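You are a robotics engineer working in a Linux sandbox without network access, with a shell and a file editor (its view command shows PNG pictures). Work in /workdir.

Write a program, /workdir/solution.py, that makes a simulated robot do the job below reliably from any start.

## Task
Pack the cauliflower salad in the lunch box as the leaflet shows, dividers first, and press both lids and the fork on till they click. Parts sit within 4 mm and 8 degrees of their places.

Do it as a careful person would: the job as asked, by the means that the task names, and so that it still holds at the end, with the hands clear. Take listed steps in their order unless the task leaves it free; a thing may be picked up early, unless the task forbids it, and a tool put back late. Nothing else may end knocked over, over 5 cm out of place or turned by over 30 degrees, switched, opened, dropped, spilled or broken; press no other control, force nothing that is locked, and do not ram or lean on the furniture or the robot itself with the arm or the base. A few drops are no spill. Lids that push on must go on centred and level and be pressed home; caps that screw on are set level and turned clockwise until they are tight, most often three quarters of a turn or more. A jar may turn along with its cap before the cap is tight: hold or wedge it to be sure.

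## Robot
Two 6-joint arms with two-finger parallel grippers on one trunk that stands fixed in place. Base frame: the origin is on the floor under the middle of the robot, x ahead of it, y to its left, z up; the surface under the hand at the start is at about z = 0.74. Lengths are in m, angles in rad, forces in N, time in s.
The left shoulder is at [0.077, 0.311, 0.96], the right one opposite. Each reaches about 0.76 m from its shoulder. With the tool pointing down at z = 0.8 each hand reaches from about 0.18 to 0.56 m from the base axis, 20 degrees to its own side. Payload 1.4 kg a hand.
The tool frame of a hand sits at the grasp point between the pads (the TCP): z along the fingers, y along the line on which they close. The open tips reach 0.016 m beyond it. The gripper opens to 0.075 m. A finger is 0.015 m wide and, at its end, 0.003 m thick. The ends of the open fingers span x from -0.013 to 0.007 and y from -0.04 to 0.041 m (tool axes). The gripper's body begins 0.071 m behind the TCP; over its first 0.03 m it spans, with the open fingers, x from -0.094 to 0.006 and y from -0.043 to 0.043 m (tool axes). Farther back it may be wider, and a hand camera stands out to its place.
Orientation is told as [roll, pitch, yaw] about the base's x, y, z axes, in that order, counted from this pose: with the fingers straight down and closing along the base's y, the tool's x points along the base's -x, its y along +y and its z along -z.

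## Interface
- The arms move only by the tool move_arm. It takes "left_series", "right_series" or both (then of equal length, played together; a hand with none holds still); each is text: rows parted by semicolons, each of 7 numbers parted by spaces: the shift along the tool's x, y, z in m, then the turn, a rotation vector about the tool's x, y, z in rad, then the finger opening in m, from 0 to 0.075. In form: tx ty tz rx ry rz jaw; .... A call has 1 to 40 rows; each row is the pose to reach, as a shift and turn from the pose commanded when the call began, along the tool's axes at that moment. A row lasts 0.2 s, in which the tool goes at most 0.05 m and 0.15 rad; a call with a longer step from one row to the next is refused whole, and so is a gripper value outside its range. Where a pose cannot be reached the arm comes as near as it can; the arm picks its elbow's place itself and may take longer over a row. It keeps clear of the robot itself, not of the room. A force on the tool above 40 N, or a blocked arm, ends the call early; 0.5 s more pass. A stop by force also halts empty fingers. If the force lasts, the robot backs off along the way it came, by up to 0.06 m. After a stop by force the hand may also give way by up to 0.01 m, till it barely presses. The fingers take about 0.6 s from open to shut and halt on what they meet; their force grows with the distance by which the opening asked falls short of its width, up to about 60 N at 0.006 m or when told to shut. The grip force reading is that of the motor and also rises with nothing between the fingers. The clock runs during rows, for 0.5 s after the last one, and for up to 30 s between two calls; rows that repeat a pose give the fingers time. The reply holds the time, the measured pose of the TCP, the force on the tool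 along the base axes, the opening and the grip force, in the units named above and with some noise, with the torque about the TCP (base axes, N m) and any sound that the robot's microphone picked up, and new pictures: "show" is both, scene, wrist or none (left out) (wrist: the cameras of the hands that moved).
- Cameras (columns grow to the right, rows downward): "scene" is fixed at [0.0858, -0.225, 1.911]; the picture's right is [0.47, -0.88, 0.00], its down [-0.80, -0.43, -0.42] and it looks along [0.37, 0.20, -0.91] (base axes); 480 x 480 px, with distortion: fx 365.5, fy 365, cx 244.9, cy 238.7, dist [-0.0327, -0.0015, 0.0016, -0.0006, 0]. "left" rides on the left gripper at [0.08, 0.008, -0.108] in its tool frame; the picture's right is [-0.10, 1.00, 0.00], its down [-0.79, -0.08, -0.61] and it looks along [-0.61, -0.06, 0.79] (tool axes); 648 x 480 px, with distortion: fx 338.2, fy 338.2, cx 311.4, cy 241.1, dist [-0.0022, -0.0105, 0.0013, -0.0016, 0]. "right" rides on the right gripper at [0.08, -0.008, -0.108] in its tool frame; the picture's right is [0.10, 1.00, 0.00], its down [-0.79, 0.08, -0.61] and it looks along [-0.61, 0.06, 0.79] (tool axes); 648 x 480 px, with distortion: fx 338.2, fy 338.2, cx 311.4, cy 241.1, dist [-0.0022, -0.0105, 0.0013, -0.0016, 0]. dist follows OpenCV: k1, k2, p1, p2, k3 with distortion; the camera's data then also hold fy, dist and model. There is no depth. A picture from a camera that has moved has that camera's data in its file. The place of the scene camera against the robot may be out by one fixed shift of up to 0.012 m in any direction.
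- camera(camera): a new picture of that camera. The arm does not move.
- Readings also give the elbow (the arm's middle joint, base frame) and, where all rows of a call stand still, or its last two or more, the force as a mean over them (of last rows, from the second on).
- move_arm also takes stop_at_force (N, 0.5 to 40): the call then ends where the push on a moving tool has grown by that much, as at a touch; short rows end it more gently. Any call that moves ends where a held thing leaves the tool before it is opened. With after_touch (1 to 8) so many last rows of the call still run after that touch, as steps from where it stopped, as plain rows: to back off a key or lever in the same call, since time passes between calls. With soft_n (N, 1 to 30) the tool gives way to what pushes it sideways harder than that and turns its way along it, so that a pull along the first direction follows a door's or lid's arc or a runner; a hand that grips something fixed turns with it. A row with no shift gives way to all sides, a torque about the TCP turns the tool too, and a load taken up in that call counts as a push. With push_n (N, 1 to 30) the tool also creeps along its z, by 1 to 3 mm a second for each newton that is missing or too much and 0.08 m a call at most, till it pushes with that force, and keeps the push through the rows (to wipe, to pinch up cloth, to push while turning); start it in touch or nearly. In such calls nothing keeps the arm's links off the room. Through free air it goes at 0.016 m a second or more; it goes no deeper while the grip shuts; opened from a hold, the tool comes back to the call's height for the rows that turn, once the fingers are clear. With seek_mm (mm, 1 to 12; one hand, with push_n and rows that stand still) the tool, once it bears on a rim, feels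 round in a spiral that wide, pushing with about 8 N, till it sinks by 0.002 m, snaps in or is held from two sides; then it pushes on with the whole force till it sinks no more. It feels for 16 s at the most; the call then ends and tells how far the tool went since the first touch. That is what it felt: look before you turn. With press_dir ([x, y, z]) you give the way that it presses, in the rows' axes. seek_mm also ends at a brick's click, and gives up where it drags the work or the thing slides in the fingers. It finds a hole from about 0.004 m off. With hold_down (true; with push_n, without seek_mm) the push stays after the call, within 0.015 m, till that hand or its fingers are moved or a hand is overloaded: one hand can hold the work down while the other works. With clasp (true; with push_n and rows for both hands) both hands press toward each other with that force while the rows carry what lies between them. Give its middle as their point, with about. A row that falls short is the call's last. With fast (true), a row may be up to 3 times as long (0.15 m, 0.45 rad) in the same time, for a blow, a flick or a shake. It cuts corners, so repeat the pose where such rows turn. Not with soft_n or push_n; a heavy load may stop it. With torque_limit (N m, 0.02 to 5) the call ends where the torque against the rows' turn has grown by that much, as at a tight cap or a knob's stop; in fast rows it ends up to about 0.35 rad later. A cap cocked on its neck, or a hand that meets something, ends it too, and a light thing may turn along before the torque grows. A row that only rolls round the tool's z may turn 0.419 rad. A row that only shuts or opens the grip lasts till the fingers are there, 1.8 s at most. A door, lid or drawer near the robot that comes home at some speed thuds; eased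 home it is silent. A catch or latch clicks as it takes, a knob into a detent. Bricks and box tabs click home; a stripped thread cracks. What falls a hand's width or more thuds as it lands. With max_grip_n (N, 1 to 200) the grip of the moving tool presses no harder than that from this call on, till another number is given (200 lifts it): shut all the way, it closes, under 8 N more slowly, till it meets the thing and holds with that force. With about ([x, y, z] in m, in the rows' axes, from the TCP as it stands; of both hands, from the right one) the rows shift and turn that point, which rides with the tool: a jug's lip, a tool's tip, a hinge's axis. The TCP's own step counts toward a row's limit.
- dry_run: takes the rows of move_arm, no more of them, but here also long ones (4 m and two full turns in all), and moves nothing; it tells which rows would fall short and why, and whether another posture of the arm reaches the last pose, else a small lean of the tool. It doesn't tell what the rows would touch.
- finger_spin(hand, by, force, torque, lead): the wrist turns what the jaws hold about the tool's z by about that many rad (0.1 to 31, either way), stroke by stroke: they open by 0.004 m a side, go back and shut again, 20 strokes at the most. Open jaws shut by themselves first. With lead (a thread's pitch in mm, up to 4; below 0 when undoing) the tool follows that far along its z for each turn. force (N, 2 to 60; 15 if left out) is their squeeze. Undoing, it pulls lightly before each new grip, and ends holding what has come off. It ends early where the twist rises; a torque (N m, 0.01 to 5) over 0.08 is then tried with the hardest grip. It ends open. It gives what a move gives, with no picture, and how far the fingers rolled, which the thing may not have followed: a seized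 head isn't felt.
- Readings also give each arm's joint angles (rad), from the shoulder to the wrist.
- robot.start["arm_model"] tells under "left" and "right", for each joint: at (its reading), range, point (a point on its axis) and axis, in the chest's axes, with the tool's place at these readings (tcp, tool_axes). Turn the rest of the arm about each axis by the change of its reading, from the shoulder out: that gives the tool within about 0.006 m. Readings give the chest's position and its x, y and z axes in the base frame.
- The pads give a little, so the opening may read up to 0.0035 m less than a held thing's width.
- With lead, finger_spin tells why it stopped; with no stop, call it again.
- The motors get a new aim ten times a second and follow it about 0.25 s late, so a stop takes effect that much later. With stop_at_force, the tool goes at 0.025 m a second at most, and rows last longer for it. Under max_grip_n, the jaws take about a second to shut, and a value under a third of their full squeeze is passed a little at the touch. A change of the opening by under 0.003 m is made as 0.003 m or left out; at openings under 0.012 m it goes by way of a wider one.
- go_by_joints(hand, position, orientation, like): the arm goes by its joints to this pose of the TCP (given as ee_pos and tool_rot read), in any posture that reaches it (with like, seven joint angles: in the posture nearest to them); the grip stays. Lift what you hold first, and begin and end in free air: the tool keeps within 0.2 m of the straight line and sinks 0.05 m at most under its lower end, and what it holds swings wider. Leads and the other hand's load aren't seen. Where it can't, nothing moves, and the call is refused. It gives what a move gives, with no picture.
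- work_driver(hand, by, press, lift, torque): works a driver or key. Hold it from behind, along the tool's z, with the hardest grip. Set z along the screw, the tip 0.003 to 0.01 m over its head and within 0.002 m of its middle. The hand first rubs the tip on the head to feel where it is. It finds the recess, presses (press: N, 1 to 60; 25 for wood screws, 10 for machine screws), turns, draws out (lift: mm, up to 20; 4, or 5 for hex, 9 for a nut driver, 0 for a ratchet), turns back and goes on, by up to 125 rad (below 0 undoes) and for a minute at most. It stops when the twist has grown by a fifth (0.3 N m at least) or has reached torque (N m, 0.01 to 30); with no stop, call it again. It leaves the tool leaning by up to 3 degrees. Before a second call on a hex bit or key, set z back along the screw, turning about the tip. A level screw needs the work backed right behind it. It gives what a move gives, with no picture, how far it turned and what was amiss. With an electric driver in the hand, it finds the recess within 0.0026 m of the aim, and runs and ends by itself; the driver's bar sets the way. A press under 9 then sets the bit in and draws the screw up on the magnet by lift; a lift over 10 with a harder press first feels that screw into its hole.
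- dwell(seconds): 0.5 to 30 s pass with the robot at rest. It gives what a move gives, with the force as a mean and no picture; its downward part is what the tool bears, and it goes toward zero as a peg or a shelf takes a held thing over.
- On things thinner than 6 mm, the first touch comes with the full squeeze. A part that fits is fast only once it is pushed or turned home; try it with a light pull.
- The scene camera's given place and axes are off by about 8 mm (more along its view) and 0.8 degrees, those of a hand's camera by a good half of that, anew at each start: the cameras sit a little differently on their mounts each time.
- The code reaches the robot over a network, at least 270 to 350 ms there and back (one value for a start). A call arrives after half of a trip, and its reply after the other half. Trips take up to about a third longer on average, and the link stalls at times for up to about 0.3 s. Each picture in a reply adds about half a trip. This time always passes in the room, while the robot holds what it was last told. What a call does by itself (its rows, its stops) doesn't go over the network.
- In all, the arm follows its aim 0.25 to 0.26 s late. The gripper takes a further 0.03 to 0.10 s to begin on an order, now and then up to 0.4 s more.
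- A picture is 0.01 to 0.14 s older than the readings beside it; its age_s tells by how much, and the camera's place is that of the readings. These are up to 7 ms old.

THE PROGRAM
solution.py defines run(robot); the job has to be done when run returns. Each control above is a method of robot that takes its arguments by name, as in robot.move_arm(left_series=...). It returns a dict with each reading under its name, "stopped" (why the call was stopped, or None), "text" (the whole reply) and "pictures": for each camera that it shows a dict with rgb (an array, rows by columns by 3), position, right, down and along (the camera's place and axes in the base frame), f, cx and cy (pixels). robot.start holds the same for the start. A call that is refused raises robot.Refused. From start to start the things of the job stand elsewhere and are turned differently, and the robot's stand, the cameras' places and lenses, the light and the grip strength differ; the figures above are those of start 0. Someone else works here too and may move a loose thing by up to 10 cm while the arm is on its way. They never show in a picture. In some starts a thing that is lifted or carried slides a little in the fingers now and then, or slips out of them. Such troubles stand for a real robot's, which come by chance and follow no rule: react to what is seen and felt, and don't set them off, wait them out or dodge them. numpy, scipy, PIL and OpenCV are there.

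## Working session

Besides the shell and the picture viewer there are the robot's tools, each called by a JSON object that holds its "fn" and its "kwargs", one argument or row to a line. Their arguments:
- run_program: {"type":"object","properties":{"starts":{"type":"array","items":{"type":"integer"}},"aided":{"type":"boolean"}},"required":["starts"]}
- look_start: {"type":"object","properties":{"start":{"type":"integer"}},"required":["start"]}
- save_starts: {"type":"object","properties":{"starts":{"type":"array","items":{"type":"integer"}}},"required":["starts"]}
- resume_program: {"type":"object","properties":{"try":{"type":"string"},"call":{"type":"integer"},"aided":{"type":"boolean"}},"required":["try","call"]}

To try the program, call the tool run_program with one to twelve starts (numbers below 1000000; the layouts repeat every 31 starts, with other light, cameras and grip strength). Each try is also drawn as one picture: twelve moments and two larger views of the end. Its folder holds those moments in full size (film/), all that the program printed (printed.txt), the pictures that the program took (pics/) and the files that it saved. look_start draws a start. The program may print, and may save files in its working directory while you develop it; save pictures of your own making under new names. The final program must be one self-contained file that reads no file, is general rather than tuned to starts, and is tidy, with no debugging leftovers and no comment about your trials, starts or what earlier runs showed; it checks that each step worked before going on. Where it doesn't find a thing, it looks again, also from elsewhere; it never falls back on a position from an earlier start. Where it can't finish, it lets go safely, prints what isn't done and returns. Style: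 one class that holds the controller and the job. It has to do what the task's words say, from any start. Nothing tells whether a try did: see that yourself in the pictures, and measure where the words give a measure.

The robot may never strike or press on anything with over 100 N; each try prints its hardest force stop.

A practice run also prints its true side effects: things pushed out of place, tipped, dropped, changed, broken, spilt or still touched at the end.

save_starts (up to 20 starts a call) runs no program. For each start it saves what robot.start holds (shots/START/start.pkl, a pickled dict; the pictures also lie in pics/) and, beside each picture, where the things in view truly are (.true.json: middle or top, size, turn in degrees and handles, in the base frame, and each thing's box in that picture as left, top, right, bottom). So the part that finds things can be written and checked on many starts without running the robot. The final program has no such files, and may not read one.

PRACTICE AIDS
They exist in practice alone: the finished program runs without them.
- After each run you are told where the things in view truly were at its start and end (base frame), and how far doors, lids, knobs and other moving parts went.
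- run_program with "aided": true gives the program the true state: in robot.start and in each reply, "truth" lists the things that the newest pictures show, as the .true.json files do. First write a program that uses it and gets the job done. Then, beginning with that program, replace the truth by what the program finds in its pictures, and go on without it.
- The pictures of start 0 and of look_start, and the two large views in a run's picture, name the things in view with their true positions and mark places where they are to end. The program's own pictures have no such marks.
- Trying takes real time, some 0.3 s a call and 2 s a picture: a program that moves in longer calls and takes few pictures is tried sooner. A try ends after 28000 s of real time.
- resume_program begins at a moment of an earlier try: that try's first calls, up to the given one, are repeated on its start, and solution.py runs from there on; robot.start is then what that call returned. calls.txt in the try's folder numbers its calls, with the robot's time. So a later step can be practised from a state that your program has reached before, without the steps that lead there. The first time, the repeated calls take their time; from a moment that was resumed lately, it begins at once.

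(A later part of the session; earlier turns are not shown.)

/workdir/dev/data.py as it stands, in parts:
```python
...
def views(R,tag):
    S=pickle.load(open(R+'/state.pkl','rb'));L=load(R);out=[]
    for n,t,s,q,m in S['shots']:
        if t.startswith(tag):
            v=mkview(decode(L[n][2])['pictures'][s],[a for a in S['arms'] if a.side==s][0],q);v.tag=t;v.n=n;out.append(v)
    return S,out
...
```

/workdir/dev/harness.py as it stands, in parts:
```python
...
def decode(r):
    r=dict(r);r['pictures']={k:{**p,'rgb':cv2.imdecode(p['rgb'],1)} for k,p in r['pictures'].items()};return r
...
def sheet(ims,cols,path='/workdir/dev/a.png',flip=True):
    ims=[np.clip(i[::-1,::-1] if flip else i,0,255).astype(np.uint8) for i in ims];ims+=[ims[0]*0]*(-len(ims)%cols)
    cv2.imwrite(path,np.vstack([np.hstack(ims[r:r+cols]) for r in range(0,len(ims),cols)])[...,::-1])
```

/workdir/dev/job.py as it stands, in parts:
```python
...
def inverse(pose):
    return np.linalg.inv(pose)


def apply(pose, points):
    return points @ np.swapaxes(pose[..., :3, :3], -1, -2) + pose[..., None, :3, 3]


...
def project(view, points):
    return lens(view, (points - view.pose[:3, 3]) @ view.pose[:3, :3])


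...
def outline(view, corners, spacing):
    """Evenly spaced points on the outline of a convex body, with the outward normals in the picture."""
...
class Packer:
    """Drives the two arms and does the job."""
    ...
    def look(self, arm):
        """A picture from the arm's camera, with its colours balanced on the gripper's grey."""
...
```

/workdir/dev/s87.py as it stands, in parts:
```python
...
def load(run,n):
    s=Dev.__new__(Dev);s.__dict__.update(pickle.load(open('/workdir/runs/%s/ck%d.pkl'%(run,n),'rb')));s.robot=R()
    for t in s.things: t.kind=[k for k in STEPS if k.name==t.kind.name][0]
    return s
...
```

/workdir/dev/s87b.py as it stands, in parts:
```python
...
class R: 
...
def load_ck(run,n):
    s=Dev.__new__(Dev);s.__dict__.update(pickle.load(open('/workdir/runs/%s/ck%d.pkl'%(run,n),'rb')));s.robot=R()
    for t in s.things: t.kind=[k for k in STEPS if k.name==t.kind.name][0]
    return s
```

```bash
cd /workdir/dev && grep -v "admit" ../runs/049_start171/printed.txt | cut -c1-200 | head -90
```

```text
56 SURVEY
75   missing [] unsure ['cucumber chunk', 'floret']
75 PICK divider [ 0.523 -0.299] right cost0.9 direct
77   confirm divider 1 sc1.00 seen0.94 d [-1.5, -2.3, 0.3] e[1.3, -2.3, -1.2] t0/0
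84   down [-0.4, -0.6, 2.3] [-0.6, -0.4, 0.0] att [-77.0, 30.0, -0.0] F [-1.0, 0.0, 2.0]
88   grip sc0.85 seen0.36 w 2.1 d [0.6, -0.1, -0.4] [0.1, 0.5, 0.2] e[1.9, 1.8, 6.8] t0/9
95   grip sc0.85 seen0.36 w 2.1 d [0.5, -0.2, -0.2] [0.1, 0.5, 0.1] e[1.0, 0.9, 4.8] t1/9
99   grip sc0.85 seen0.36 w 2.1 d [0.4, -0.1, -0.2] [0.0, 0.4, 0.1] e[2.5, 1.5, 8.1] t0/9
103   grip sc0.85 seen0.36 w 2.1 d [0.5, -0.1, -0.2] [0.0, 0.4, 0.1] e[1.8, 0.7, 7.6] t0/8
111   down [0.8, 0.7, 42.1] [0.4, -0.3, 0.3] att [4.0, 32.0, -0.0] F [1.0, 1.0, 6.0]
113   grip sc0.85 seen0.36 w 2.1 d [0.3, -0.1, -0.2] [-0.0, 0.3, 0.0] e[1.3, 1.6, 7.2] t0/8
117   grip sc0.85 seen0.37 w 2.1 d [0.4, -0.1, -0.2] [0.0, 0.4, 0.1] e[0.4, 1.1, 6.4] t0/7
120   grip sc0.87 seen0.36 w 2.1 d [0.2, 0.0, -0.2] [-0.0, 0.2, 0.0] e[-0.8, -0.2, 5.1] t0/6
126   down [2.8, 2.5, 45.7] [0.4, -1.3, 0.1] att [4.0, 33.0, -0.0] F [-4.0, -2.0, 6.0]
128   grip sc0.87 seen0.36 w 2.1 d [0.0, -0.0, -0.1] [-0.0, 0.3, 0.0] e[1.0, 0.9, 7.3] t0/7
133   grip sc0.87 seen0.36 w 2.1 d [0.2, 0.0, -0.2] [-0.0, 0.2, 0.0] e[-0.1, 0.4, 6.1] t0/7
138   down [5.1, 3.3, 35.2] [0.7, -1.7, -0.2] att [4.0, 34.0, -1.0] F [-0.0, 1.0, 5.0]
140   grip sc0.69 seen0.36 w 2.1 d [-0.3, -0.0, -0.2] [-0.0, 0.3, 0.0] e[2.2, 1.5, 7.8] t0/7
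145   grip sc0.85 seen0.36 w 2.1 d [0.7, 0.0, -0.1] [-0.0, 0.0, 0.0] e[4.7, 3.1, 9.8] t1/8
145   down [-3.4, -3.8, 53.9] [0.2, 1.3, -0.3] att [5.0, 34.0, -0.0] F [3.0, 2.0, -2.0]
146   grip sc0.85 seen0.36 w 2.1 d [0.2, -0.0, -0.2] [-0.0, 0.2, 0.0] e[4.5, 3.1, 9.9] t1/8
151   grip sc0.88 seen0.37 w 2.1 d [0.5, -0.1, -0.5] [0.0, 0.5, 0.1] e[0.6, 1.8, 6.8] t0/6
156   grip sc0.85 seen0.37 w 2.1 d [0.3, -0.1, -0.3] [0.0, 0.3, 0.0] e[0.1, 1.9, 8.9] t0/6
167   down [2.3, 1.6, 33.2] [0.9, -0.4, 0.2] att [5.0, 35.0, -0.0] F [-8.0, -4.0, 6.0]
169   grip sc0.72 seen0.32 w 2.1 d [-0.6, 0.1, -0.1] [-0.0, 0.1, -0.0] e[0.3, 2.1, 8.5] t0/6
174   down [2.9, 1.4, 32.7] [1.0, -1.1, -0.2] att [6.0, 34.0, -0.0] F [-7.0, -4.0, 5.0]
176   grip sc0.70 seen0.32 w 2.1 d [-0.0, 0.0, -0.1] [0.0, 0.1, 0.0] e[3.4, 2.9, 9.0] t0/5
176   down [-0.4, 0.6, 35.2] [0.8, -0.4, -0.2] att [6.0, 35.0, -0.0] F [-4.0, -3.0, -2.0]
177   grip sc0.72 seen0.32 w 2.1 d [0.0, 0.0, -0.1] [-0.0, 0.0, -0.0] e[3.3, 2.9, 9.1] t0/5
177   down [0.1, -5.5, 35.3] [0.8, -0.3, -0.1] att [6.0, 35.0, -0.0] F [-4.0, -3.0, -2.0]
178   grip sc0.72 seen0.32 w 2.1 d [-0.1, 0.0, -0.0] [-0.0, 0.0, -0.0] e[3.4, 2.9, 9.1] t0/6
182   down [1.2, -0.1, 31.9] [0.3, -0.6, -0.1] att [6.0, 35.0, -0.0] F [-10.0, -6.0, 6.0]
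183   grip sc0.65 seen0.35 w 2.1 d [1.3, 0.0, -0.5] [0.1, 0.2, 0.1] e[-1.0, 2.8, 6.4] t0/5
183   down [-5.2, -2.2, 35.2] [0.3, 0.1, 0.2] att [6.0, 35.0, -0.0] F [-10.0, -6.0, 6.0]
183   PUT FAILED
183   PUT FAILED
183   PUT FAILED
183   PUT FAILED
183   PUT FAILED
185   grip sc0.89 seen0.33 w 2.1 d [-0.1, -0.1, 0.3] [-0.2, -0.3, -0.1] e[1.1, -1.8, 7.9] t0/5
193   down [2.7, 1.9, 54.7] [0.9, -0.4, 0.3] att [91.0, 35.0, -0.0] F [-4.0, -2.0, 7.0]
194   PUT FAILED
196   grip sc0.84 seen0.33 w 2.1 d [-0.1, 0.0, -0.3] [0.0, -0.2, -0.1] e[-1.0, -1.8, 8.1] t0/6
204   down [4.7, 2.9, 52.9] [0.2, -1.6, -0.0] att [91.0, 35.0, -0.0] F [-0.0, -1.0, 6.0]
205   PUT FAILED
207   grip sc0.82 seen0.33 w 2.1 d [0.2, -0.1, -0.3] [-0.0, 0.1, -0.0] e[0.4, -2.5, 7.9] t1/5
215   down [3.1, 2.7, 54.2] [0.6, -0.8, 0.2] att [91.0, 35.0, -0.0] F [-3.0, -2.0, 9.0]
216   PUT FAILED
218   grip sc0.79 seen0.36 w 2.1 d [1.0, -0.0, -0.7] [-0.1, 0.1, -0.1] e[0.0, -4.8, 5.4] t0/0
226   down [0.8, 5.6, 51.5] [2.0, -0.6, 0.5] att [91.0, 35.0, -0.0] F [-8.0, -3.0, 7.0]
227   PUT FAILED
229   grip sc0.64 seen0.36 w 2.1 d [0.6, 0.0, -0.3] [-0.0, -0.4, -0.1] e[-1.0, -2.8, 8.4] t1/2
237   down [2.4, 4.1, 58.0] [2.0, -0.5, 0.3] att [90.0, 35.0, -0.0] F [-5.0, -5.0, 10.0]
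238   PUT FAILED
240   grip sc0.77 seen0.34 w 2.1 d [0.4, 0.0, -1.6] [0.1, 0.6, -0.0] e[-1.7, -3.0, 11.4] t1/2
248   down [5.6, 6.5, 57.1] [2.6, -0.9, 0.6] att [90.0, 35.0, -0.0] F [-3.0, -3.0, 8.0]
249   PUT FAILED
251   grip sc0.85 seen0.37 w 2.1 d [3.8, 0.0, -1.6] [-0.2, 0.2, -0.1] e[1.8, -8.4, 9.5] t2/2
267   down [-2.6, -0.1, 8.9] [0.6, 0.8, -0.3] att [90.0, 36.0, -0.0] F [-4.0, -1.0, 11.0]
268   PUT FAILED
270   grip sc0.77 seen0.37 w 2.1 d [-0.3, 0.1, 0.5] [-0.1, -0.2, -0.0] e[0.3, -7.0, 9.8] t0/1
285   down [-0.7, 1.0, 7.5] [0.9, 0.8, -0.3] att [90.0, 35.0, -0.0] F [3.0, 0.0, 11.0]
286   PUT FAILED
288   grip sc0.89 seen0.38 w 2.1 d [-0.8, 0.1, 1.3] [-0.0, -0.7, -0.0] e[-5.7, -0.5, 9.2] t1/3
304   down [6.2, 1.8, 7.6] [0.7, -1.0, -0.0] att [0.0, 35.0, -0.0] F [-2.0, 0.0, 10.0]
305   PUT FAILED
307   grip sc0.91 seen0.39 w 2.1 d [-0.2, 0.0, 0.5] [-0.0, -0.1, 0.0] e[-5.0, -0.5, 9.4] t0/2
321   down [4.5, 2.0, 7.6] [-0.3, -0.8, -0.2] att [0.0, 35.0, -0.0] F [-3.0, -2.0, 9.0]
322   PUT FAILED
324   grip sc0.88 seen0.39 w 2.1 d [-0.4, 0.0, 0.8] [0.0, -0.3, 0.0] e[-4.2, -0.2, 8.9] t0/2
335   down [6.5, 1.3, 5.6] [0.4, -1.4, 0.1] att [0.0, 34.0, -0.0] F [2.0, 1.0, 7.0]
336   PUT FAILED
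338   grip sc0.87 seen0.39 w 2.1 d [-0.4, 0.0, 0.7] [0.0, -0.3, 0.0] e[-3.8, 0.3, 7.7] t0/3
347   down [6.2, 2.5, 6.1] [0.0, -1.8, -0.1] att [0.0, 34.0, -0.0] F [3.0, 0.0, 6.0]
348   PUT FAILED
350   grip sc0.88 seen0.39 w 2.1 d [-0.6, 0.0, 1.1] [0.0, -0.5, 0.1] e[0.4, -5.7, 8.7] t0/3
360   down [3.4, 3.9, 6.5] [1.8, -0.9, -0.0] att [90.0, 33.0, -0.0] F [-4.0, 1.0, 7.0]
361   PUT FAILED
364   grip sc0.87 seen0.40 w 2.1 d [-0.1, 0.0, 0.2] [-0.0, -0.2, -0.0] e[0.1, 3.1, 8.9] t0/3
373   down [1.2, -3.2, 7.1] [-1.8, -0.4, 0.5] att [-90.0, 33.0, -0.0] F [-2.0, -1.0, 6.0]
374   PUT FAILED
377   grip sc0.85 seen0.39 w 2.1 d [-1.1, 0.0, 1.2] [0.1, -1.0, 0.0] e[0.5, -0.5, 7.1] t1/2
385   down [3.6, 3.0, 56.2] [0.7, -1.4, 0.0] att [90.0, 32.0, -0.0] F [-1.0, -1.0, 9.0]
386   PUT FAILED
388   grip sc0.85 seen0.40 w 2.1 d [-0.3, 0.0, 0.4] [0.0, -0.3, 0.0] e[0.2, -2.8, 6.5] t1/3
396   down [2.8, 3.7, 54.8] [2.0, -0.8, -0.0] att [90.0, 32.0, -0.0] F [-1.0, -1.0, 9.0]
397   PUT FAILED
400   grip sc0.91 seen0.39 w 2.1 d [-0.1, 0.0, 0.1] [-0.0, -0.2, -0.0] e[0.1, 2.5, 8.2] t1/4
416   down [-2.3, -1.6, 4.9] [-0.3, 0.7, 0.1] att [-90.0, 32.0, -0.0] F [-3.0, 0.0, 10.0]
   ! 418 move_arm ['heard: thud, thud']
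```

View /workdir/runs/049_start171/film.png

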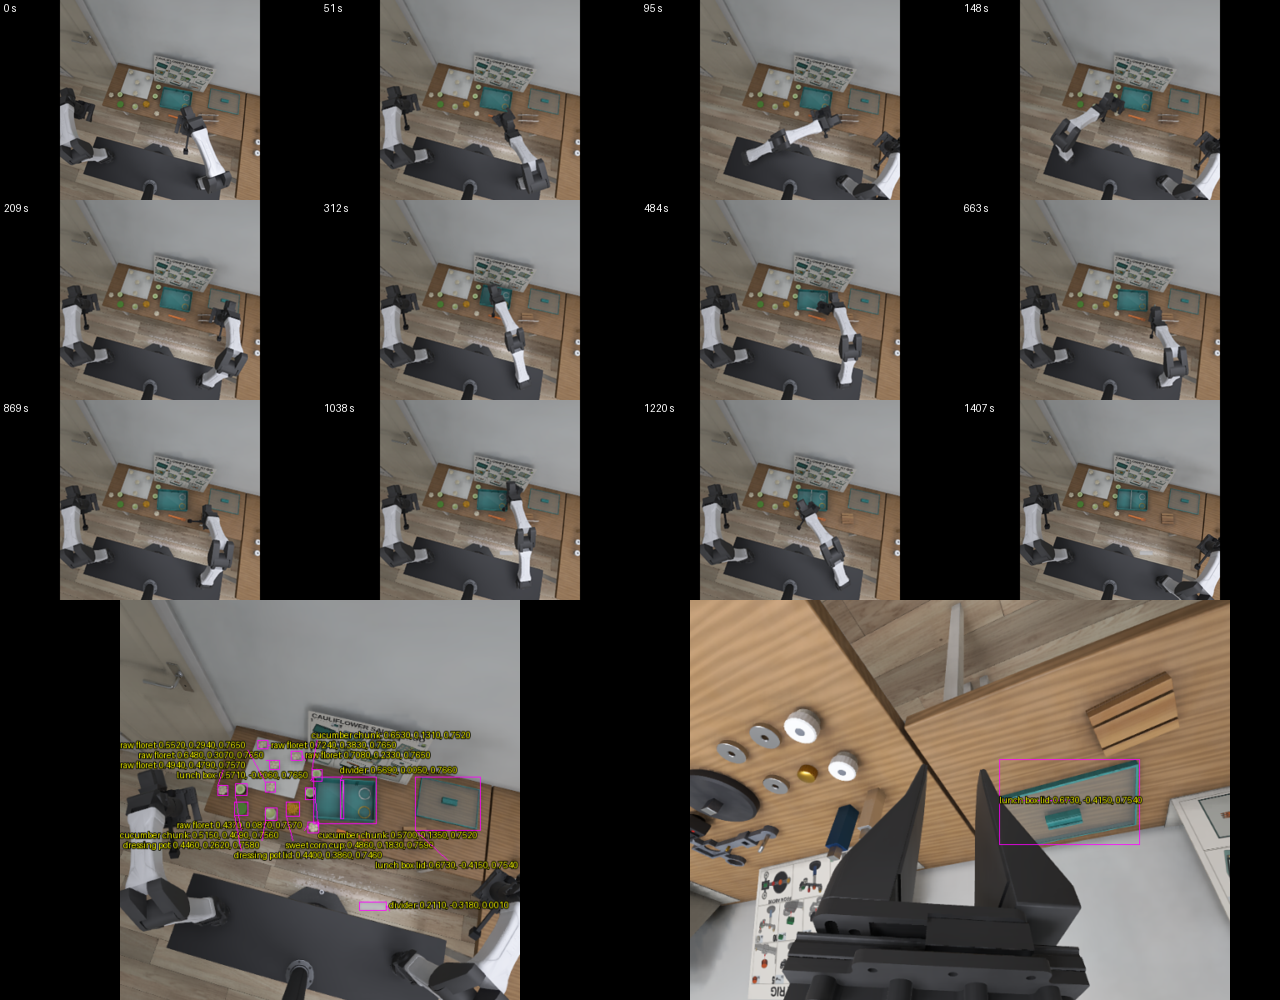

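```bash
cd /workdir/dev && cat s87b.py; cat pics.py; cat src/b_pics.py
```

```text
from devrun import *
class R: 
    n=0;truth=None
def load_ck(run,n):
    s=Dev.__new__(Dev);s.__dict__.update(pickle.load(open('/workdir/runs/%s/ck%d.pkl'%(run,n),'rb')));s.robot=R()
    for t in s.things: t.kind=[k for k in STEPS if k.name==t.kind.name][0]
    return s
import sys,glob,cv2,numpy as np
run=sys.argv[1];ims=[]
for n in sys.argv[2:]:
    f=glob.glob('/workdir/runs/%s/pics/%03d_*.png'%(run,int(n)))[0];im=cv2.resize(cv2.imread(f)[::-1,::-1],None,fx=.6,fy=.6,interpolation=cv2.INTER_AREA)
    cv2.putText(im,f.split('/')[-1][:-4],(4,16),0,.5,(0,255,255),1);ims.append(im)
ims+=[ims[0]*0]*(-len(ims)%4)
cv2.imwrite('/workdir/dev/a.png',np.vstack([np.hstack(ims[r:r+4]) for r in range(0,len(ims),4)]))

# ---------------------------------------------------------------------------------- pictures

def lens(view, points):
    """Pixels of points that are given in the camera's own frame."""
    x, y = np.moveaxis(points[..., :2] / np.maximum(points[..., 2:], 1e-3), -1, 0)
    k1, k2, p1, p2, k3 = view.dist
    r = np.minimum(x * x + y * y, 2.5)
    gain = 1 + r * (k1 + r * (k2 + r * k3))
    bent = np.stack([x * gain + 2 * p1 * x * y + p2 * (r + 2 * x * x),
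                     y * gain + 2 * p2 * x * y + p1 * (r + 2 * y * y)], -1)
    return bent * view.focal + view.centre


def project(view, points):
    return lens(view, (points - view.pose[:3, 3]) @ view.pose[:3, :3])


def rays(view, pixels):
    matrix = np.array([[view.focal[0], 0, view.centre[0]], [0, view.focal[1], view.centre[1]], [0, 0, 1]])
    flat = cv2.undistortPoints(np.array(pixels, float).reshape(-1, 1, 2), matrix, view.dist).reshape(-1, 2)
    return np.c_[flat, np.ones(len(flat))] @ view.pose[:3, :3].T


def on_height(view, pixels, z):
    """Where the pixels' lines of sight meet a level plane."""
    way = rays(view, pixels)
    return view.pose[:3, 3] + way * ((z - view.pose[2, 3]) / np.minimum(way[:, 2], -0.05))[:, None]


def in_view(view, point):
    """Whether the point is in the picture and not behind the gripper."""
    ahead = unit(point - view.pose[:3, 3]) @ view.pose[:3, 2] > 0.5
    return ahead and sample(view.gripper, project(view, point[None]), outside=1.0).item() < 0.5


def sample(image, pixels, outside=None):
    pixels = np.clip(pixels, -1e4, 1e4).astype(np.float32).reshape((len(pixels), -1, 2))
    border = dict(borderMode=cv2.BORDER_REPLICATE) if outside is None else dict(borderValue=outside)
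    return cv2.remap(image, pixels[..., 0], pixels[..., 1], cv2.INTER_LINEAR, **border)


def ramp(values, low, high):
    return np.clip((values - low) / (high - low), 0, 1).astype(np.float32)


def disc(radius):
    return cv2.getStructuringElement(cv2.MORPH_ELLIPSE, (2 * radius + 1, 2 * radius + 1))


def blobs(mask, least):
    """The pixels (column, row) of each connected patch of at least that area, the largest first."""
    count, labels, stats, _ = cv2.connectedComponentsWithStats(mask.astype(np.uint8))
    order = sorted(range(1, count), key=lambda i: -stats[i, cv2.CC_STAT_AREA])
    return [np.argwhere(labels == i)[:, ::-1] for i in order if stats[i, cv2.CC_STAT_AREA] >= least]


def band(values, a, b, c, d):
    return ramp(values, a, b) * ramp(values, d, c)


def colour(view, name):
    """How well each pixel matches a named colour, from 0 to 1."""
    if name not in view.colours:
        r, g, b = np.moveaxis(cv2.GaussianBlur(view.image, (0, 0), 0.7) + 6, -1, 0)
        view.colours[name] = COLOURS[name](np.log(r / g), np.log(b / g), g).astype(np.float16)
    return view.colours[name].astype(np.float32)


# By the logarithms of red and of blue over green, and by brightness, in pictures that give the gripper this grey.
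GRIPPER_GREY = 42.5
COLOURS = {
    "teal": lambda r, b, g: ramp(r - np.minimum(b + 0.1, 0), -0.13, -0.32),
    "not teal": lambda r, b, g: 1 - COLOURS["teal"](r, b, g),
    "white": lambda r, b, g: band(r, -0.45, -0.25, 0.08, 0.16) * ramp(b, -0.24, -0.14) * ramp(g, 55, 80),
    "cream": lambda r, b, g: band(r + 0.7 * b, -0.4, -0.22, -0.01, 0.03) * band(b, -0.26, -0.19, -0.05, -0.015)
                             * ramp(g, 50, 75),
    "pale green": lambda r, b, g: band(r, -0.33, -0.24, -0.03, 0.03) * band(b, -0.62, -0.52, -0.17, -0.09)
                                  * ramp(g, 65, 95),
    "stalk": lambda r, b, g: ramp(r + b, -0.11, -0.16) * band(b, -0.5, -0.4, -0.15, -0.11)
                             * band(r, -0.3, -0.2, 0.12, 0.17),
    "dark green": lambda r, b, g: band(r - 0.3 * b, -0.42, -0.3, 0.3, 0.4) * ramp(r + b, -0.1, -0.22) * ramp(g, 85, 60),
    "cucumber": lambda r, b, g: np.maximum(COLOURS["pale green"](r, b, g), COLOURS["dark green"](r, b, g)),
    "pot": lambda r, b, g: np.maximum(COLOURS["pale green"](r, b, g), COLOURS["white"](r, b, g)),
    "green": lambda r, b, g: ramp(r, 0.0, -0.2) * ramp(b, -0.45, -0.62) * ramp(g, 25, 40),
    "yellow": lambda r, b, g: band(r, -0.2, -0.05, 0.4, 0.48) * ramp(b, -0.45, -0.7),
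    "orange": lambda r, b, g: ramp(r, 0.27, 0.4) * ramp(b + 3 * r, -0.1, 0.2),
}


def cleared(view):
    """The view with the contrast restored that the box's hazy lid takes away."""
    image = np.clip(125 + 1.7 * (view.image - 125), 0, 255)
    return Record(**{**vars(view), "image": image, "colours": {}, "ceiling": 255})


def gripper_mask(view, mount, jaw):
    """Where the fingers and the gripper's body cover the picture."""
    cuts = finger(jaw, np.array([16.0, 3, -10, -19, -31, -50, -70]))
    pieces = [np.vstack(pair) * (1, side, 1) for pair in zip(cuts, cuts[1:]) for side in (1, -1)]
    pieces.append(np.vstack([grid([-94, 6], [-20, 20], [-62]), grid([-94, 6], [-42, 42], [-70, -86])]))
    mask = np.zeros(view.image.shape[:2], np.uint8)
    for corners in pieces:
        pixels = lens(view, apply(inverse(mount), corners / 1000))
        cv2.fillConvexPoly(mask, cv2.convexHull(np.int32(np.rint(pixels))), 1)
    return mask


def grey_of(pixels):
    """The mean colour of the gripper's pixels, without glints and stray background."""
    light = pixels.sum(1)
    return pixels[light < 1.5 * np.median(light)].mean(0)


def fingertip_pixels(views):
    """The two fingertips: what stays dark while the background changes from picture to picture."""
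    light = np.max([view.image.max(2) for view in views], 0).astype(np.float32)
    soft = cv2.GaussianBlur(light, (0, 0), 1)
    dark = soft < np.median(soft[440:, 250:400]) + 45
    pixels = blobs(cv2.morphologyEx(dark.astype(np.uint8), cv2.MORPH_OPEN, disc(2)), 1)[0]
    tips = []
    for half in (pixels[pixels[:, 0] < 310], pixels[pixels[:, 0] >= 310]):
        u, v = np.rint(half[half[:, 1] <= half[:, 1].min() + 1].mean(0)).astype(int)
        patch = cv2.resize(light[v - 9:v + 12, u - 12:u + 13], None, fx=8, fy=8, interpolation=cv2.INTER_CUBIC)
        rows, columns = np.nonzero(patch < (np.median(patch[:32]) + patch[120:].min()) / 2)
        top = np.sort(rows)[20]
        tips.append((np.array([columns[rows < top + 16].mean(), top]) + 0.5) / 8 - 0.5 + (u - 12, v - 9))
    return np.array(tips)


def find_edges(view, name, pixels, normals, width):
    """The best edge along each outward normal: how far off it is, its merit, and whether the place
    is in view and not lost in glare. An edge counts most where the named colour ends at it."""
    steps = np.arange(-width - 4, width + 4.01, 0.5)
    strip = pixels[:, None] + steps[:, None] * normals[:, None]
    hidden = cv2.dilate(sample(view.gripper, strip, outside=1.0), np.ones((1, 11), np.uint8)) > 0
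    kernel = np.float32([[1, 1, 1, 1, 1, 0, -1, -1, -1, -1, -1]]) / 5
    across = sample(view.image, strip)
    middle = len(steps) // 2
    shown = ~hidden[:, middle] & (across[:, middle - 4:middle + 5].min((1, 2)) < 0.96 * view.ceiling)
    change = cv2.filter2D(np.log(across + 25), -1, kernel)
    contrast = np.hypot(change.mean(2), 2.5 * np.ptp(change, axis=2))
    fall = cv2.filter2D(sample(colour(view, name), strip), -1, kernel)
    merit = ramp(contrast, 0.05, 0.2) * (0.4 + 0.6 * np.minimum(1.25 * fall, 1))
    merit[hidden] = merit[:, :8] = merit[:, -8:] = 0
    rank = merit * (1 - 0.3 * np.abs(steps) / steps[-1]) * (1 + 0.3 * np.sqrt(contrast))
    best, each = np.clip(rank.argmax(1), 8, len(steps) - 9), np.arange(len(pixels))
    across = across[each[:, None], best[:, None] + np.arange(-5, 6)]
    outer = across[:, -2:].mean(1, keepdims=True)
    jump = across[:, :2].mean(1, keepdims=True) - outer
    cover = np.clip(((across - outer) * jump).sum(-1) / ((jump ** 2).sum(-1) + 1e-6), 0, 1)
    return steps[best] + (cover.sum(1) - 5.5) / 2, merit[each, best], shown


def outline(view, corners, spacing):
    """Evenly spaced points on the outline of a convex body, with the outward normals in the picture."""
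    eye = view.pose[:3, 3]
    shadow = (corners[:, :2] - eye[:2]) / np.maximum(eye[2] - corners[:, 2:], 0.005)
    hull = corners[cv2.convexHull(np.float32(shadow), returnPoints=False).ravel()]
    sides = np.roll(hull, -1, 0) - hull
    run = np.r_[0, np.cumsum(length(sides))]
    along = np.arange(spacing / 2, run[-1], spacing)
    index = np.searchsorted(run, along) - 1
    points = hull[index] + unit(sides[index]) * (along - run[index])[:, None]
    tangent = unit(project(view, points + 1e-4 * unit(sides[index])) - project(view, points))
    return points, np.c_[-tangent[:, 1], tangent[:, 0]]


def part(corners, name, spacing=0.002, above=-1.0, weight=1.0, behind=(), rough=0.0):
    """A convex piece of a thing, its colour and how rough its outline is. That counts from a height
    on, and where it is not behind the solids that stand for other pieces."""
    return Record(corners=corners, colour=name, spacing=spacing, above=above, weight=weight, behind=behind, rough=rough)


def edge_marks(view, pose, piece, width, screens):
    """Points of a part's outline with the edges that the picture shows near them."""
    points, normals = outline(view, apply(pose, piece.corners), piece.spacing)
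    own, pixels, eye = apply(inverse(pose), points), project(view, points), view.pose[:3, 3]
    scale = max(width / 6, 0.5, piece.rough * view.focal[0] / length(pose[:3, 3] - eye))
    gaps, merit, shown = find_edges(view, piece.colour, pixels, normals, max(width, int(3 * scale)))
    wanted = own[:, 2] > piece.above
    free = wanted & ((points - eye) @ view.pose[:3, 2] > 0.03)
    for block in list(screens) + carried(pose, piece.behind):
        free &= ~blocked(eye, points, block)
    good = free & (merit > 0.25)
    return Record(view=view, own=own[good], normals=normals[good], edges=(pixels + gaps[:, None] * normals)[good],
                  merit=merit[good], weight=piece.weight, scale=np.full(good.sum(), scale),
                  wanted=wanted.sum(), visible=(free & (shown | good)).sum())


def fit(views, guess, parts, spread, widths, screens=(), axes=np.eye(3)):
    """Moves a pose till the outlines of its parts lie on the edges in the pictures.

    spread is the uncertainty of the guess along and about the axes, widths are the search widths in
    pixels, and screens are solids that may hide the thing. Also tells how much of the outline was
    in view, as a part (seen) and in points (visible), and the share of that which was matched.
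    """
    root = np.kron(np.eye(2), axes) / spread
    pose, prior = guess, root @ root.T
    for width in widths:
        marks = [edge_marks(view, pose, piece, width, screens) for view in views for piece in parts]
        visible = sum(mark.visible for mark in marks)
        seen = visible / max(sum(mark.wanted for mark in marks), 1)
        if sum(len(mark.own) for mark in marks) < 6:
            return Record(pose=guess, information=prior, share=0.0, seen=seen, visible=visible)
        merit = np.concatenate([mark.merit for mark in marks])
        trust = np.concatenate([mark.merit * mark.weight for mark in marks]) ** 2
        scale, firm = np.concatenate([mark.scale for mark in marks]), prior * (10 if width > 10 else 1)
        for _ in range(4):
            misses, rows = [], []
            for mark in marks:
                points = apply(pose, mark.own)
                along = (project(mark.view, points + np.eye(4, 3)[:, None] * 1e-5) - mark.edges) * mark.normals
                slope = (along[:3] - along[3]).sum(-1).T / 1e-5
                misses.append(along[3].sum(-1))
                rows.append(np.c_[slope, np.cross(points - pose[:3, 3], slope)])
            misses, rows = np.concatenate(misses), np.vstack(rows)
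            weights = trust / (scale ** 2 + misses ** 2)
            information = rows.T @ (rows * weights[:, None]) + firm
            pose = moved(pose, -np.linalg.solve(information, rows.T @ (weights * misses) + firm @ offset(pose, guess)))
    share = merit[np.abs(misses) < 2.5 * scale].sum() / visible
    return Record(pose=pose, information=information, share=share, seen=seen, visible=visible)


def spot(points, name, poor=0.1, good=0.5, behind=()):
    """Points within a thing, the colour that they show, and what share of it is poor or good."""
    return Record(points=points, colour=name, poor=poor, good=good, behind=behind)


def filling(views, pose, area, screens, lenient):
    """How well the pictures show the colour of a spot, from 0 to 1. If lenient, glare counts as hidden."""
    points = apply(pose, area.points)
    count = len(points) / 8
    total = count * (0.25 * area.poor + 0.75 * area.good)
    for view in views:
        pixels = project(view, points)
        free = sample(view.gripper, pixels, outside=1.0).ravel() < 0.5
        shown, light = sample(colour(view, area.colour), pixels).ravel(), sample(view.image, pixels)[:, 0]
        if lenient:
            free &= (shown > 0.5) | (light.min(1) < 0.85 * view.ceiling) & (light.max(1) < 0.97 * view.ceiling)
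        for block in list(screens) + carried(pose, area.behind):
            free &= ~blocked(view.pose[:3, 3], points, block)
        total, count = total + shown[free].sum(), count + free.sum()
    return float(ramp(total / count, area.poor, area.good))


def hollow(views, pose):
    """Whether the pot's lid shows its open side at the top of this pose. The wall inside its rim is
    then much darker than the rim."""
    shades = [1.0]
    for view in views:
        rim, wall = (project(view, apply(pose, ring(radius, 0.012))) for radius in (0.024, 0.0205))
        free = sample(view.gripper, rim, outside=1.0) + sample(view.gripper, wall, outside=1.0) == 0
        free &= sample(colour(view, "green"), rim) > 0.5
        shades += list(sample(view.image, wall)[free, 1] / sample(view.image, rim)[free, 1])
    return np.percentile(shades, 20) < 0.75


def box_guesses(view):
    """Rough poses of the box from the largest filled patches of its colour. Such a patch may be cut
    off at any side, and the camera's pitch may be well off."""
    filled = cv2.morphologyEx((colour(view, "teal") > 0.5).astype(np.uint8), cv2.MORPH_CLOSE, disc(3))
    for pixels in blobs(cv2.morphologyEx(filled, cv2.MORPH_OPEN, disc(4)), 3000)[:2]:
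        for share in ((0.5, 0.5), (0, 0), (0, 1), (1, 0), (1, 1)):
            for pitch in (0, -0.06, 0.06, -0.12, 0.12):
                pitched = Record(**{**vars(view), "pose": view.pose @ frame(about(0, pitch))})
                points = on_height(pitched, pixels[::7], TABLE + 0.03)
                yaw = (np.radians(cv2.minAreaRect(np.float32(points[:, :2]))[2]) + np.pi / 4) % (np.pi / 2) - np.pi / 4
                own = (points @ about(2, yaw))[:, :2]
                spare = np.minimum(np.ptp(own, axis=0) - BOX_SIZE[:2] - 0.02, 0)
                middle = (own.min(0) + own.max(0)) / 2 + spare * (np.array(share) - 0.5)
                yield view.pose @ inverse(pitched.pose) @ level(0, 0, TABLE, yaw) @ shift(*middle)


def evidence(views, name, xs, ys, height):
    """A map of a level plane: how well the views agree that each cell has this colour."""
    cells, total, weights = grid(xs, ys, [TABLE + height]), 0, 0
    for view in views:
        way = cells - view.pose[:3, 3]
        pixels = project(view, cells).reshape(len(xs), len(ys), 2)
        weight = ((unit(way) @ view.pose[:3, 2] > 0.5) / np.maximum(length(way), 0.25) ** 3).reshape(pixels.shape[:2])
        weight *= 1 - sample(view.gripper, pixels, outside=1.0)
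        total, weights = total + weight * sample(colour(view, name), pixels), weights + weight
    return np.float32(total / (weights + 2))


def patches(views, face, low, high, count, lift=0.0):
    """The poses, within these bounds and so far above the table, at which a coloured face stands
    out most from its surround."""
    cell = 0.002
    rim = int(max(face.size) / 2 / cell) + 12
    steps = np.arange(-rim, rim + 1) * cell
    xs, ys = (np.arange(a + steps[0], b + steps[-1], cell) for a, b in zip(low, high))
    seen = evidence(views, face.colour, xs, ys, face.height + lift)
    xs, ys, scores = xs[rim:-rim], ys[rim:-rim], []
    yaws = np.arange(0, np.pi, 0.05) if face.size[0] != face.size[1] else [0.0]
    for yaw in yaws:
        shape = solid(level(0, 0, -0.5, yaw), (*face.size, 1), face.corner)
        gap = distance(grid(steps, steps, [0]), shape).reshape(len(steps), -1)
        inside, around = gap < 0, (gap > 0.012) & (gap < 0.022)
        kernel = np.float32(inside / inside.sum() - 0.8 * around / around.sum())
        scores.append(cv2.filter2D(seen, -1, kernel)[rim:-rim, rim:-rim])
    score, turn, poses = np.max(scores, 0), np.argmax(scores, 0), []
    while len(poses) < count and score.max() > 0.2:
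        i, j = np.unravel_index(score.argmax(), score.shape)
        poses.append(level(xs[i], ys[j], TABLE + lift, yaws[turn[i, j]]))
        shape = solid(raised(poses[-1], -0.5), (*face.size, 1), face.corner)
        score[distance(grid(xs, ys, [TABLE]), shape).reshape(score.shape) < 0.016] = 0
    return poses
```

```bash
cd /workdir/dev && cat > s135.py <<'EOF'
from s87b import *
def views_of(run):
    out={}
    with open('/workdir/runs/%s/views.pkl'%run,'rb') as f:
        while True:
            try: v=pickle.load(f);out[v[0]]=v
            except EOFError: return out
def rebuild(s,L,V,n):
    _,side,pose,tool,box,things,grip,greys,width=V[n]
    arm=s.left if side=='left' else s.right;arm.width=width;arm.greys=list(greys)
    class Rb:
        def camera(_,camera): return decode(L[n][2])
    s.robot=Rb();v=Packer.look(s,arm);v.pose=pose;s.robot=R()
    return v,tool,grip,things,L[n][2].get('truth')
def draw(v,pose,parts,col,im):
    for p in parts:
        pts,_=outline(v,apply(pose,p.corners),0.002)
        for u in project(v,pts): cv2.circle(im,tuple(np.int32(np.rint(u))),0,col,-1)
if __name__=='__main__':
    run='049_start171';L=load('/workdir/runs/'+run);V=views_of(run);s=load_ck(run,75);ims=[]
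    for n in range(76,100):
        name,kw,r=L[n];print(n,name,r.get('right_gripper_width'),r.get('right_ft_force'),[ (np.round(t['centre'],4).tolist(),t['tilt']) for t in r.get('truth') or [] if t['name']=='divider'])
    for n in (77,88,95,218):
        v,tool,grip,things,T=rebuild(s,L,V,n);im=np.ascontiguousarray(np.clip(v.image*1.3,0,255).astype(np.uint8))
        if grip is not None: draw(v,tool@inverse(grip),DIVIDER.parts,(255,0,0),im)
        ims.append(im)
    sheet(ims,2)
EOF
OMP_NUM_THREADS=1 python s135.py
```

```text
76 move_arm 0.075 [-7.9, -1.4, -0.4] [([0.477, -0.309, 0.767], 0), ([0.52, -0.299, 0.767], 0)]
77 camera None None [([0.477, -0.309, 0.767], 0), ([0.52, -0.299, 0.767], 0)]
78 move_arm 0.0271 [-4.7, -0.8, -0.9] [([0.477, -0.309, 0.767], 0), ([0.52, -0.299, 0.767], 0)]
79 move_arm 0.0271 [0.8, 0.9, 2.2] [([0.477, -0.309, 0.767], 0), ([0.52, -0.299, 0.767], 0)]
80 move_arm 0.0271 [1.5, 0.9, 2.3] [([0.477, -0.309, 0.767], 0), ([0.52, -0.299, 0.767], 0)]
81 move_arm 0.0271 [-2.5, 0.1, 2.2] [([0.477, -0.309, 0.767], 0), ([0.52, -0.299, 0.767], 0)]
82 move_arm 0.0271 [-7.9, -1.9, 1.0] [([0.477, -0.309, 0.767], 0), ([0.52, -0.299, 0.767], 0)]
83 move_arm 0.0271 [-6.0, -0.8, 0.6] [([0.477, -0.309, 0.767], 0), ([0.52, -0.299, 0.767], 0)]
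84 move_arm 0.0271 [-1.9, -0.4, 1.8] [([0.477, -0.309, 0.767], 0), ([0.52, -0.299, 0.767], 0)]
85 move_arm 0.0021 [2.4, 0.8, 5.0] [([0.477, -0.309, 0.767], 0), ([0.52, -0.299, 0.767], 1)]
86 move_arm 0.0021 [3.7, 1.7, -1.9] [([0.477, -0.309, 0.767], 0), ([0.524, -0.297, 0.831], 10)]
87 move_arm 0.0021 [-10.2, -6.8, -1.0] [([0.477, -0.309, 0.767], 0), ([0.58, -0.024, 0.83], 9)]
88 camera None None [([0.477, -0.309, 0.767], 0), ([0.58, -0.024, 0.83], 9)]
89 move_arm 0.0021 [0.3, -0.5, 2.8] [([0.477, -0.309, 0.767], 0), ([0.581, -0.021, 0.822], 9)]
90 move_arm 0.0021 [0.3, 0.3, 2.0] [([0.477, -0.309, 0.767], 0), ([0.58, -0.021, 0.813], 9)]
91 move_arm 0.0021 [-11.3, -7.6, -0.1] [([0.477, -0.309, 0.767], 0), ([0.584, -0.019, 0.811], 8)]
92 move_arm 0.0021 [-5.9, -3.8, -0.3] [([0.477, -0.309, 0.767], 0), ([0.579, -0.022, 0.809], 9)]
93 move_arm 0.0021 [-10.3, -5.9, -0.4] [([0.477, -0.309, 0.767], 0), ([0.58, -0.023, 0.809], 9)]
94 move_arm 0.0021 [-4.3, -2.8, 0.9] [([0.477, -0.309, 0.767], 0), ([0.581, -0.022, 0.81], 9)]
95 camera None None [([0.477, -0.309, 0.767], 0), ([0.581, -0.022, 0.81], 9)]
96 move_arm 0.0021 [-10.6, -6.7, -0.8] [([0.477, -0.309, 0.767], 0), ([0.585, -0.02, 0.809], 8)]
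97 move_arm 0.0021 [10.6, 6.5, -0.3] [([0.477, -0.309, 0.767], 0), ([0.584, -0.021, 0.805], 9)]
98 move_arm 0.0021 [0.7, 0.5, -1.9] [([0.477, -0.309, 0.767], 0), ([0.584, -0.021, 0.805], 9)]
99 camera None None [([0.477, -0.309, 0.767], 0), ([0.584, -0.021, 0.805], 9)]
```

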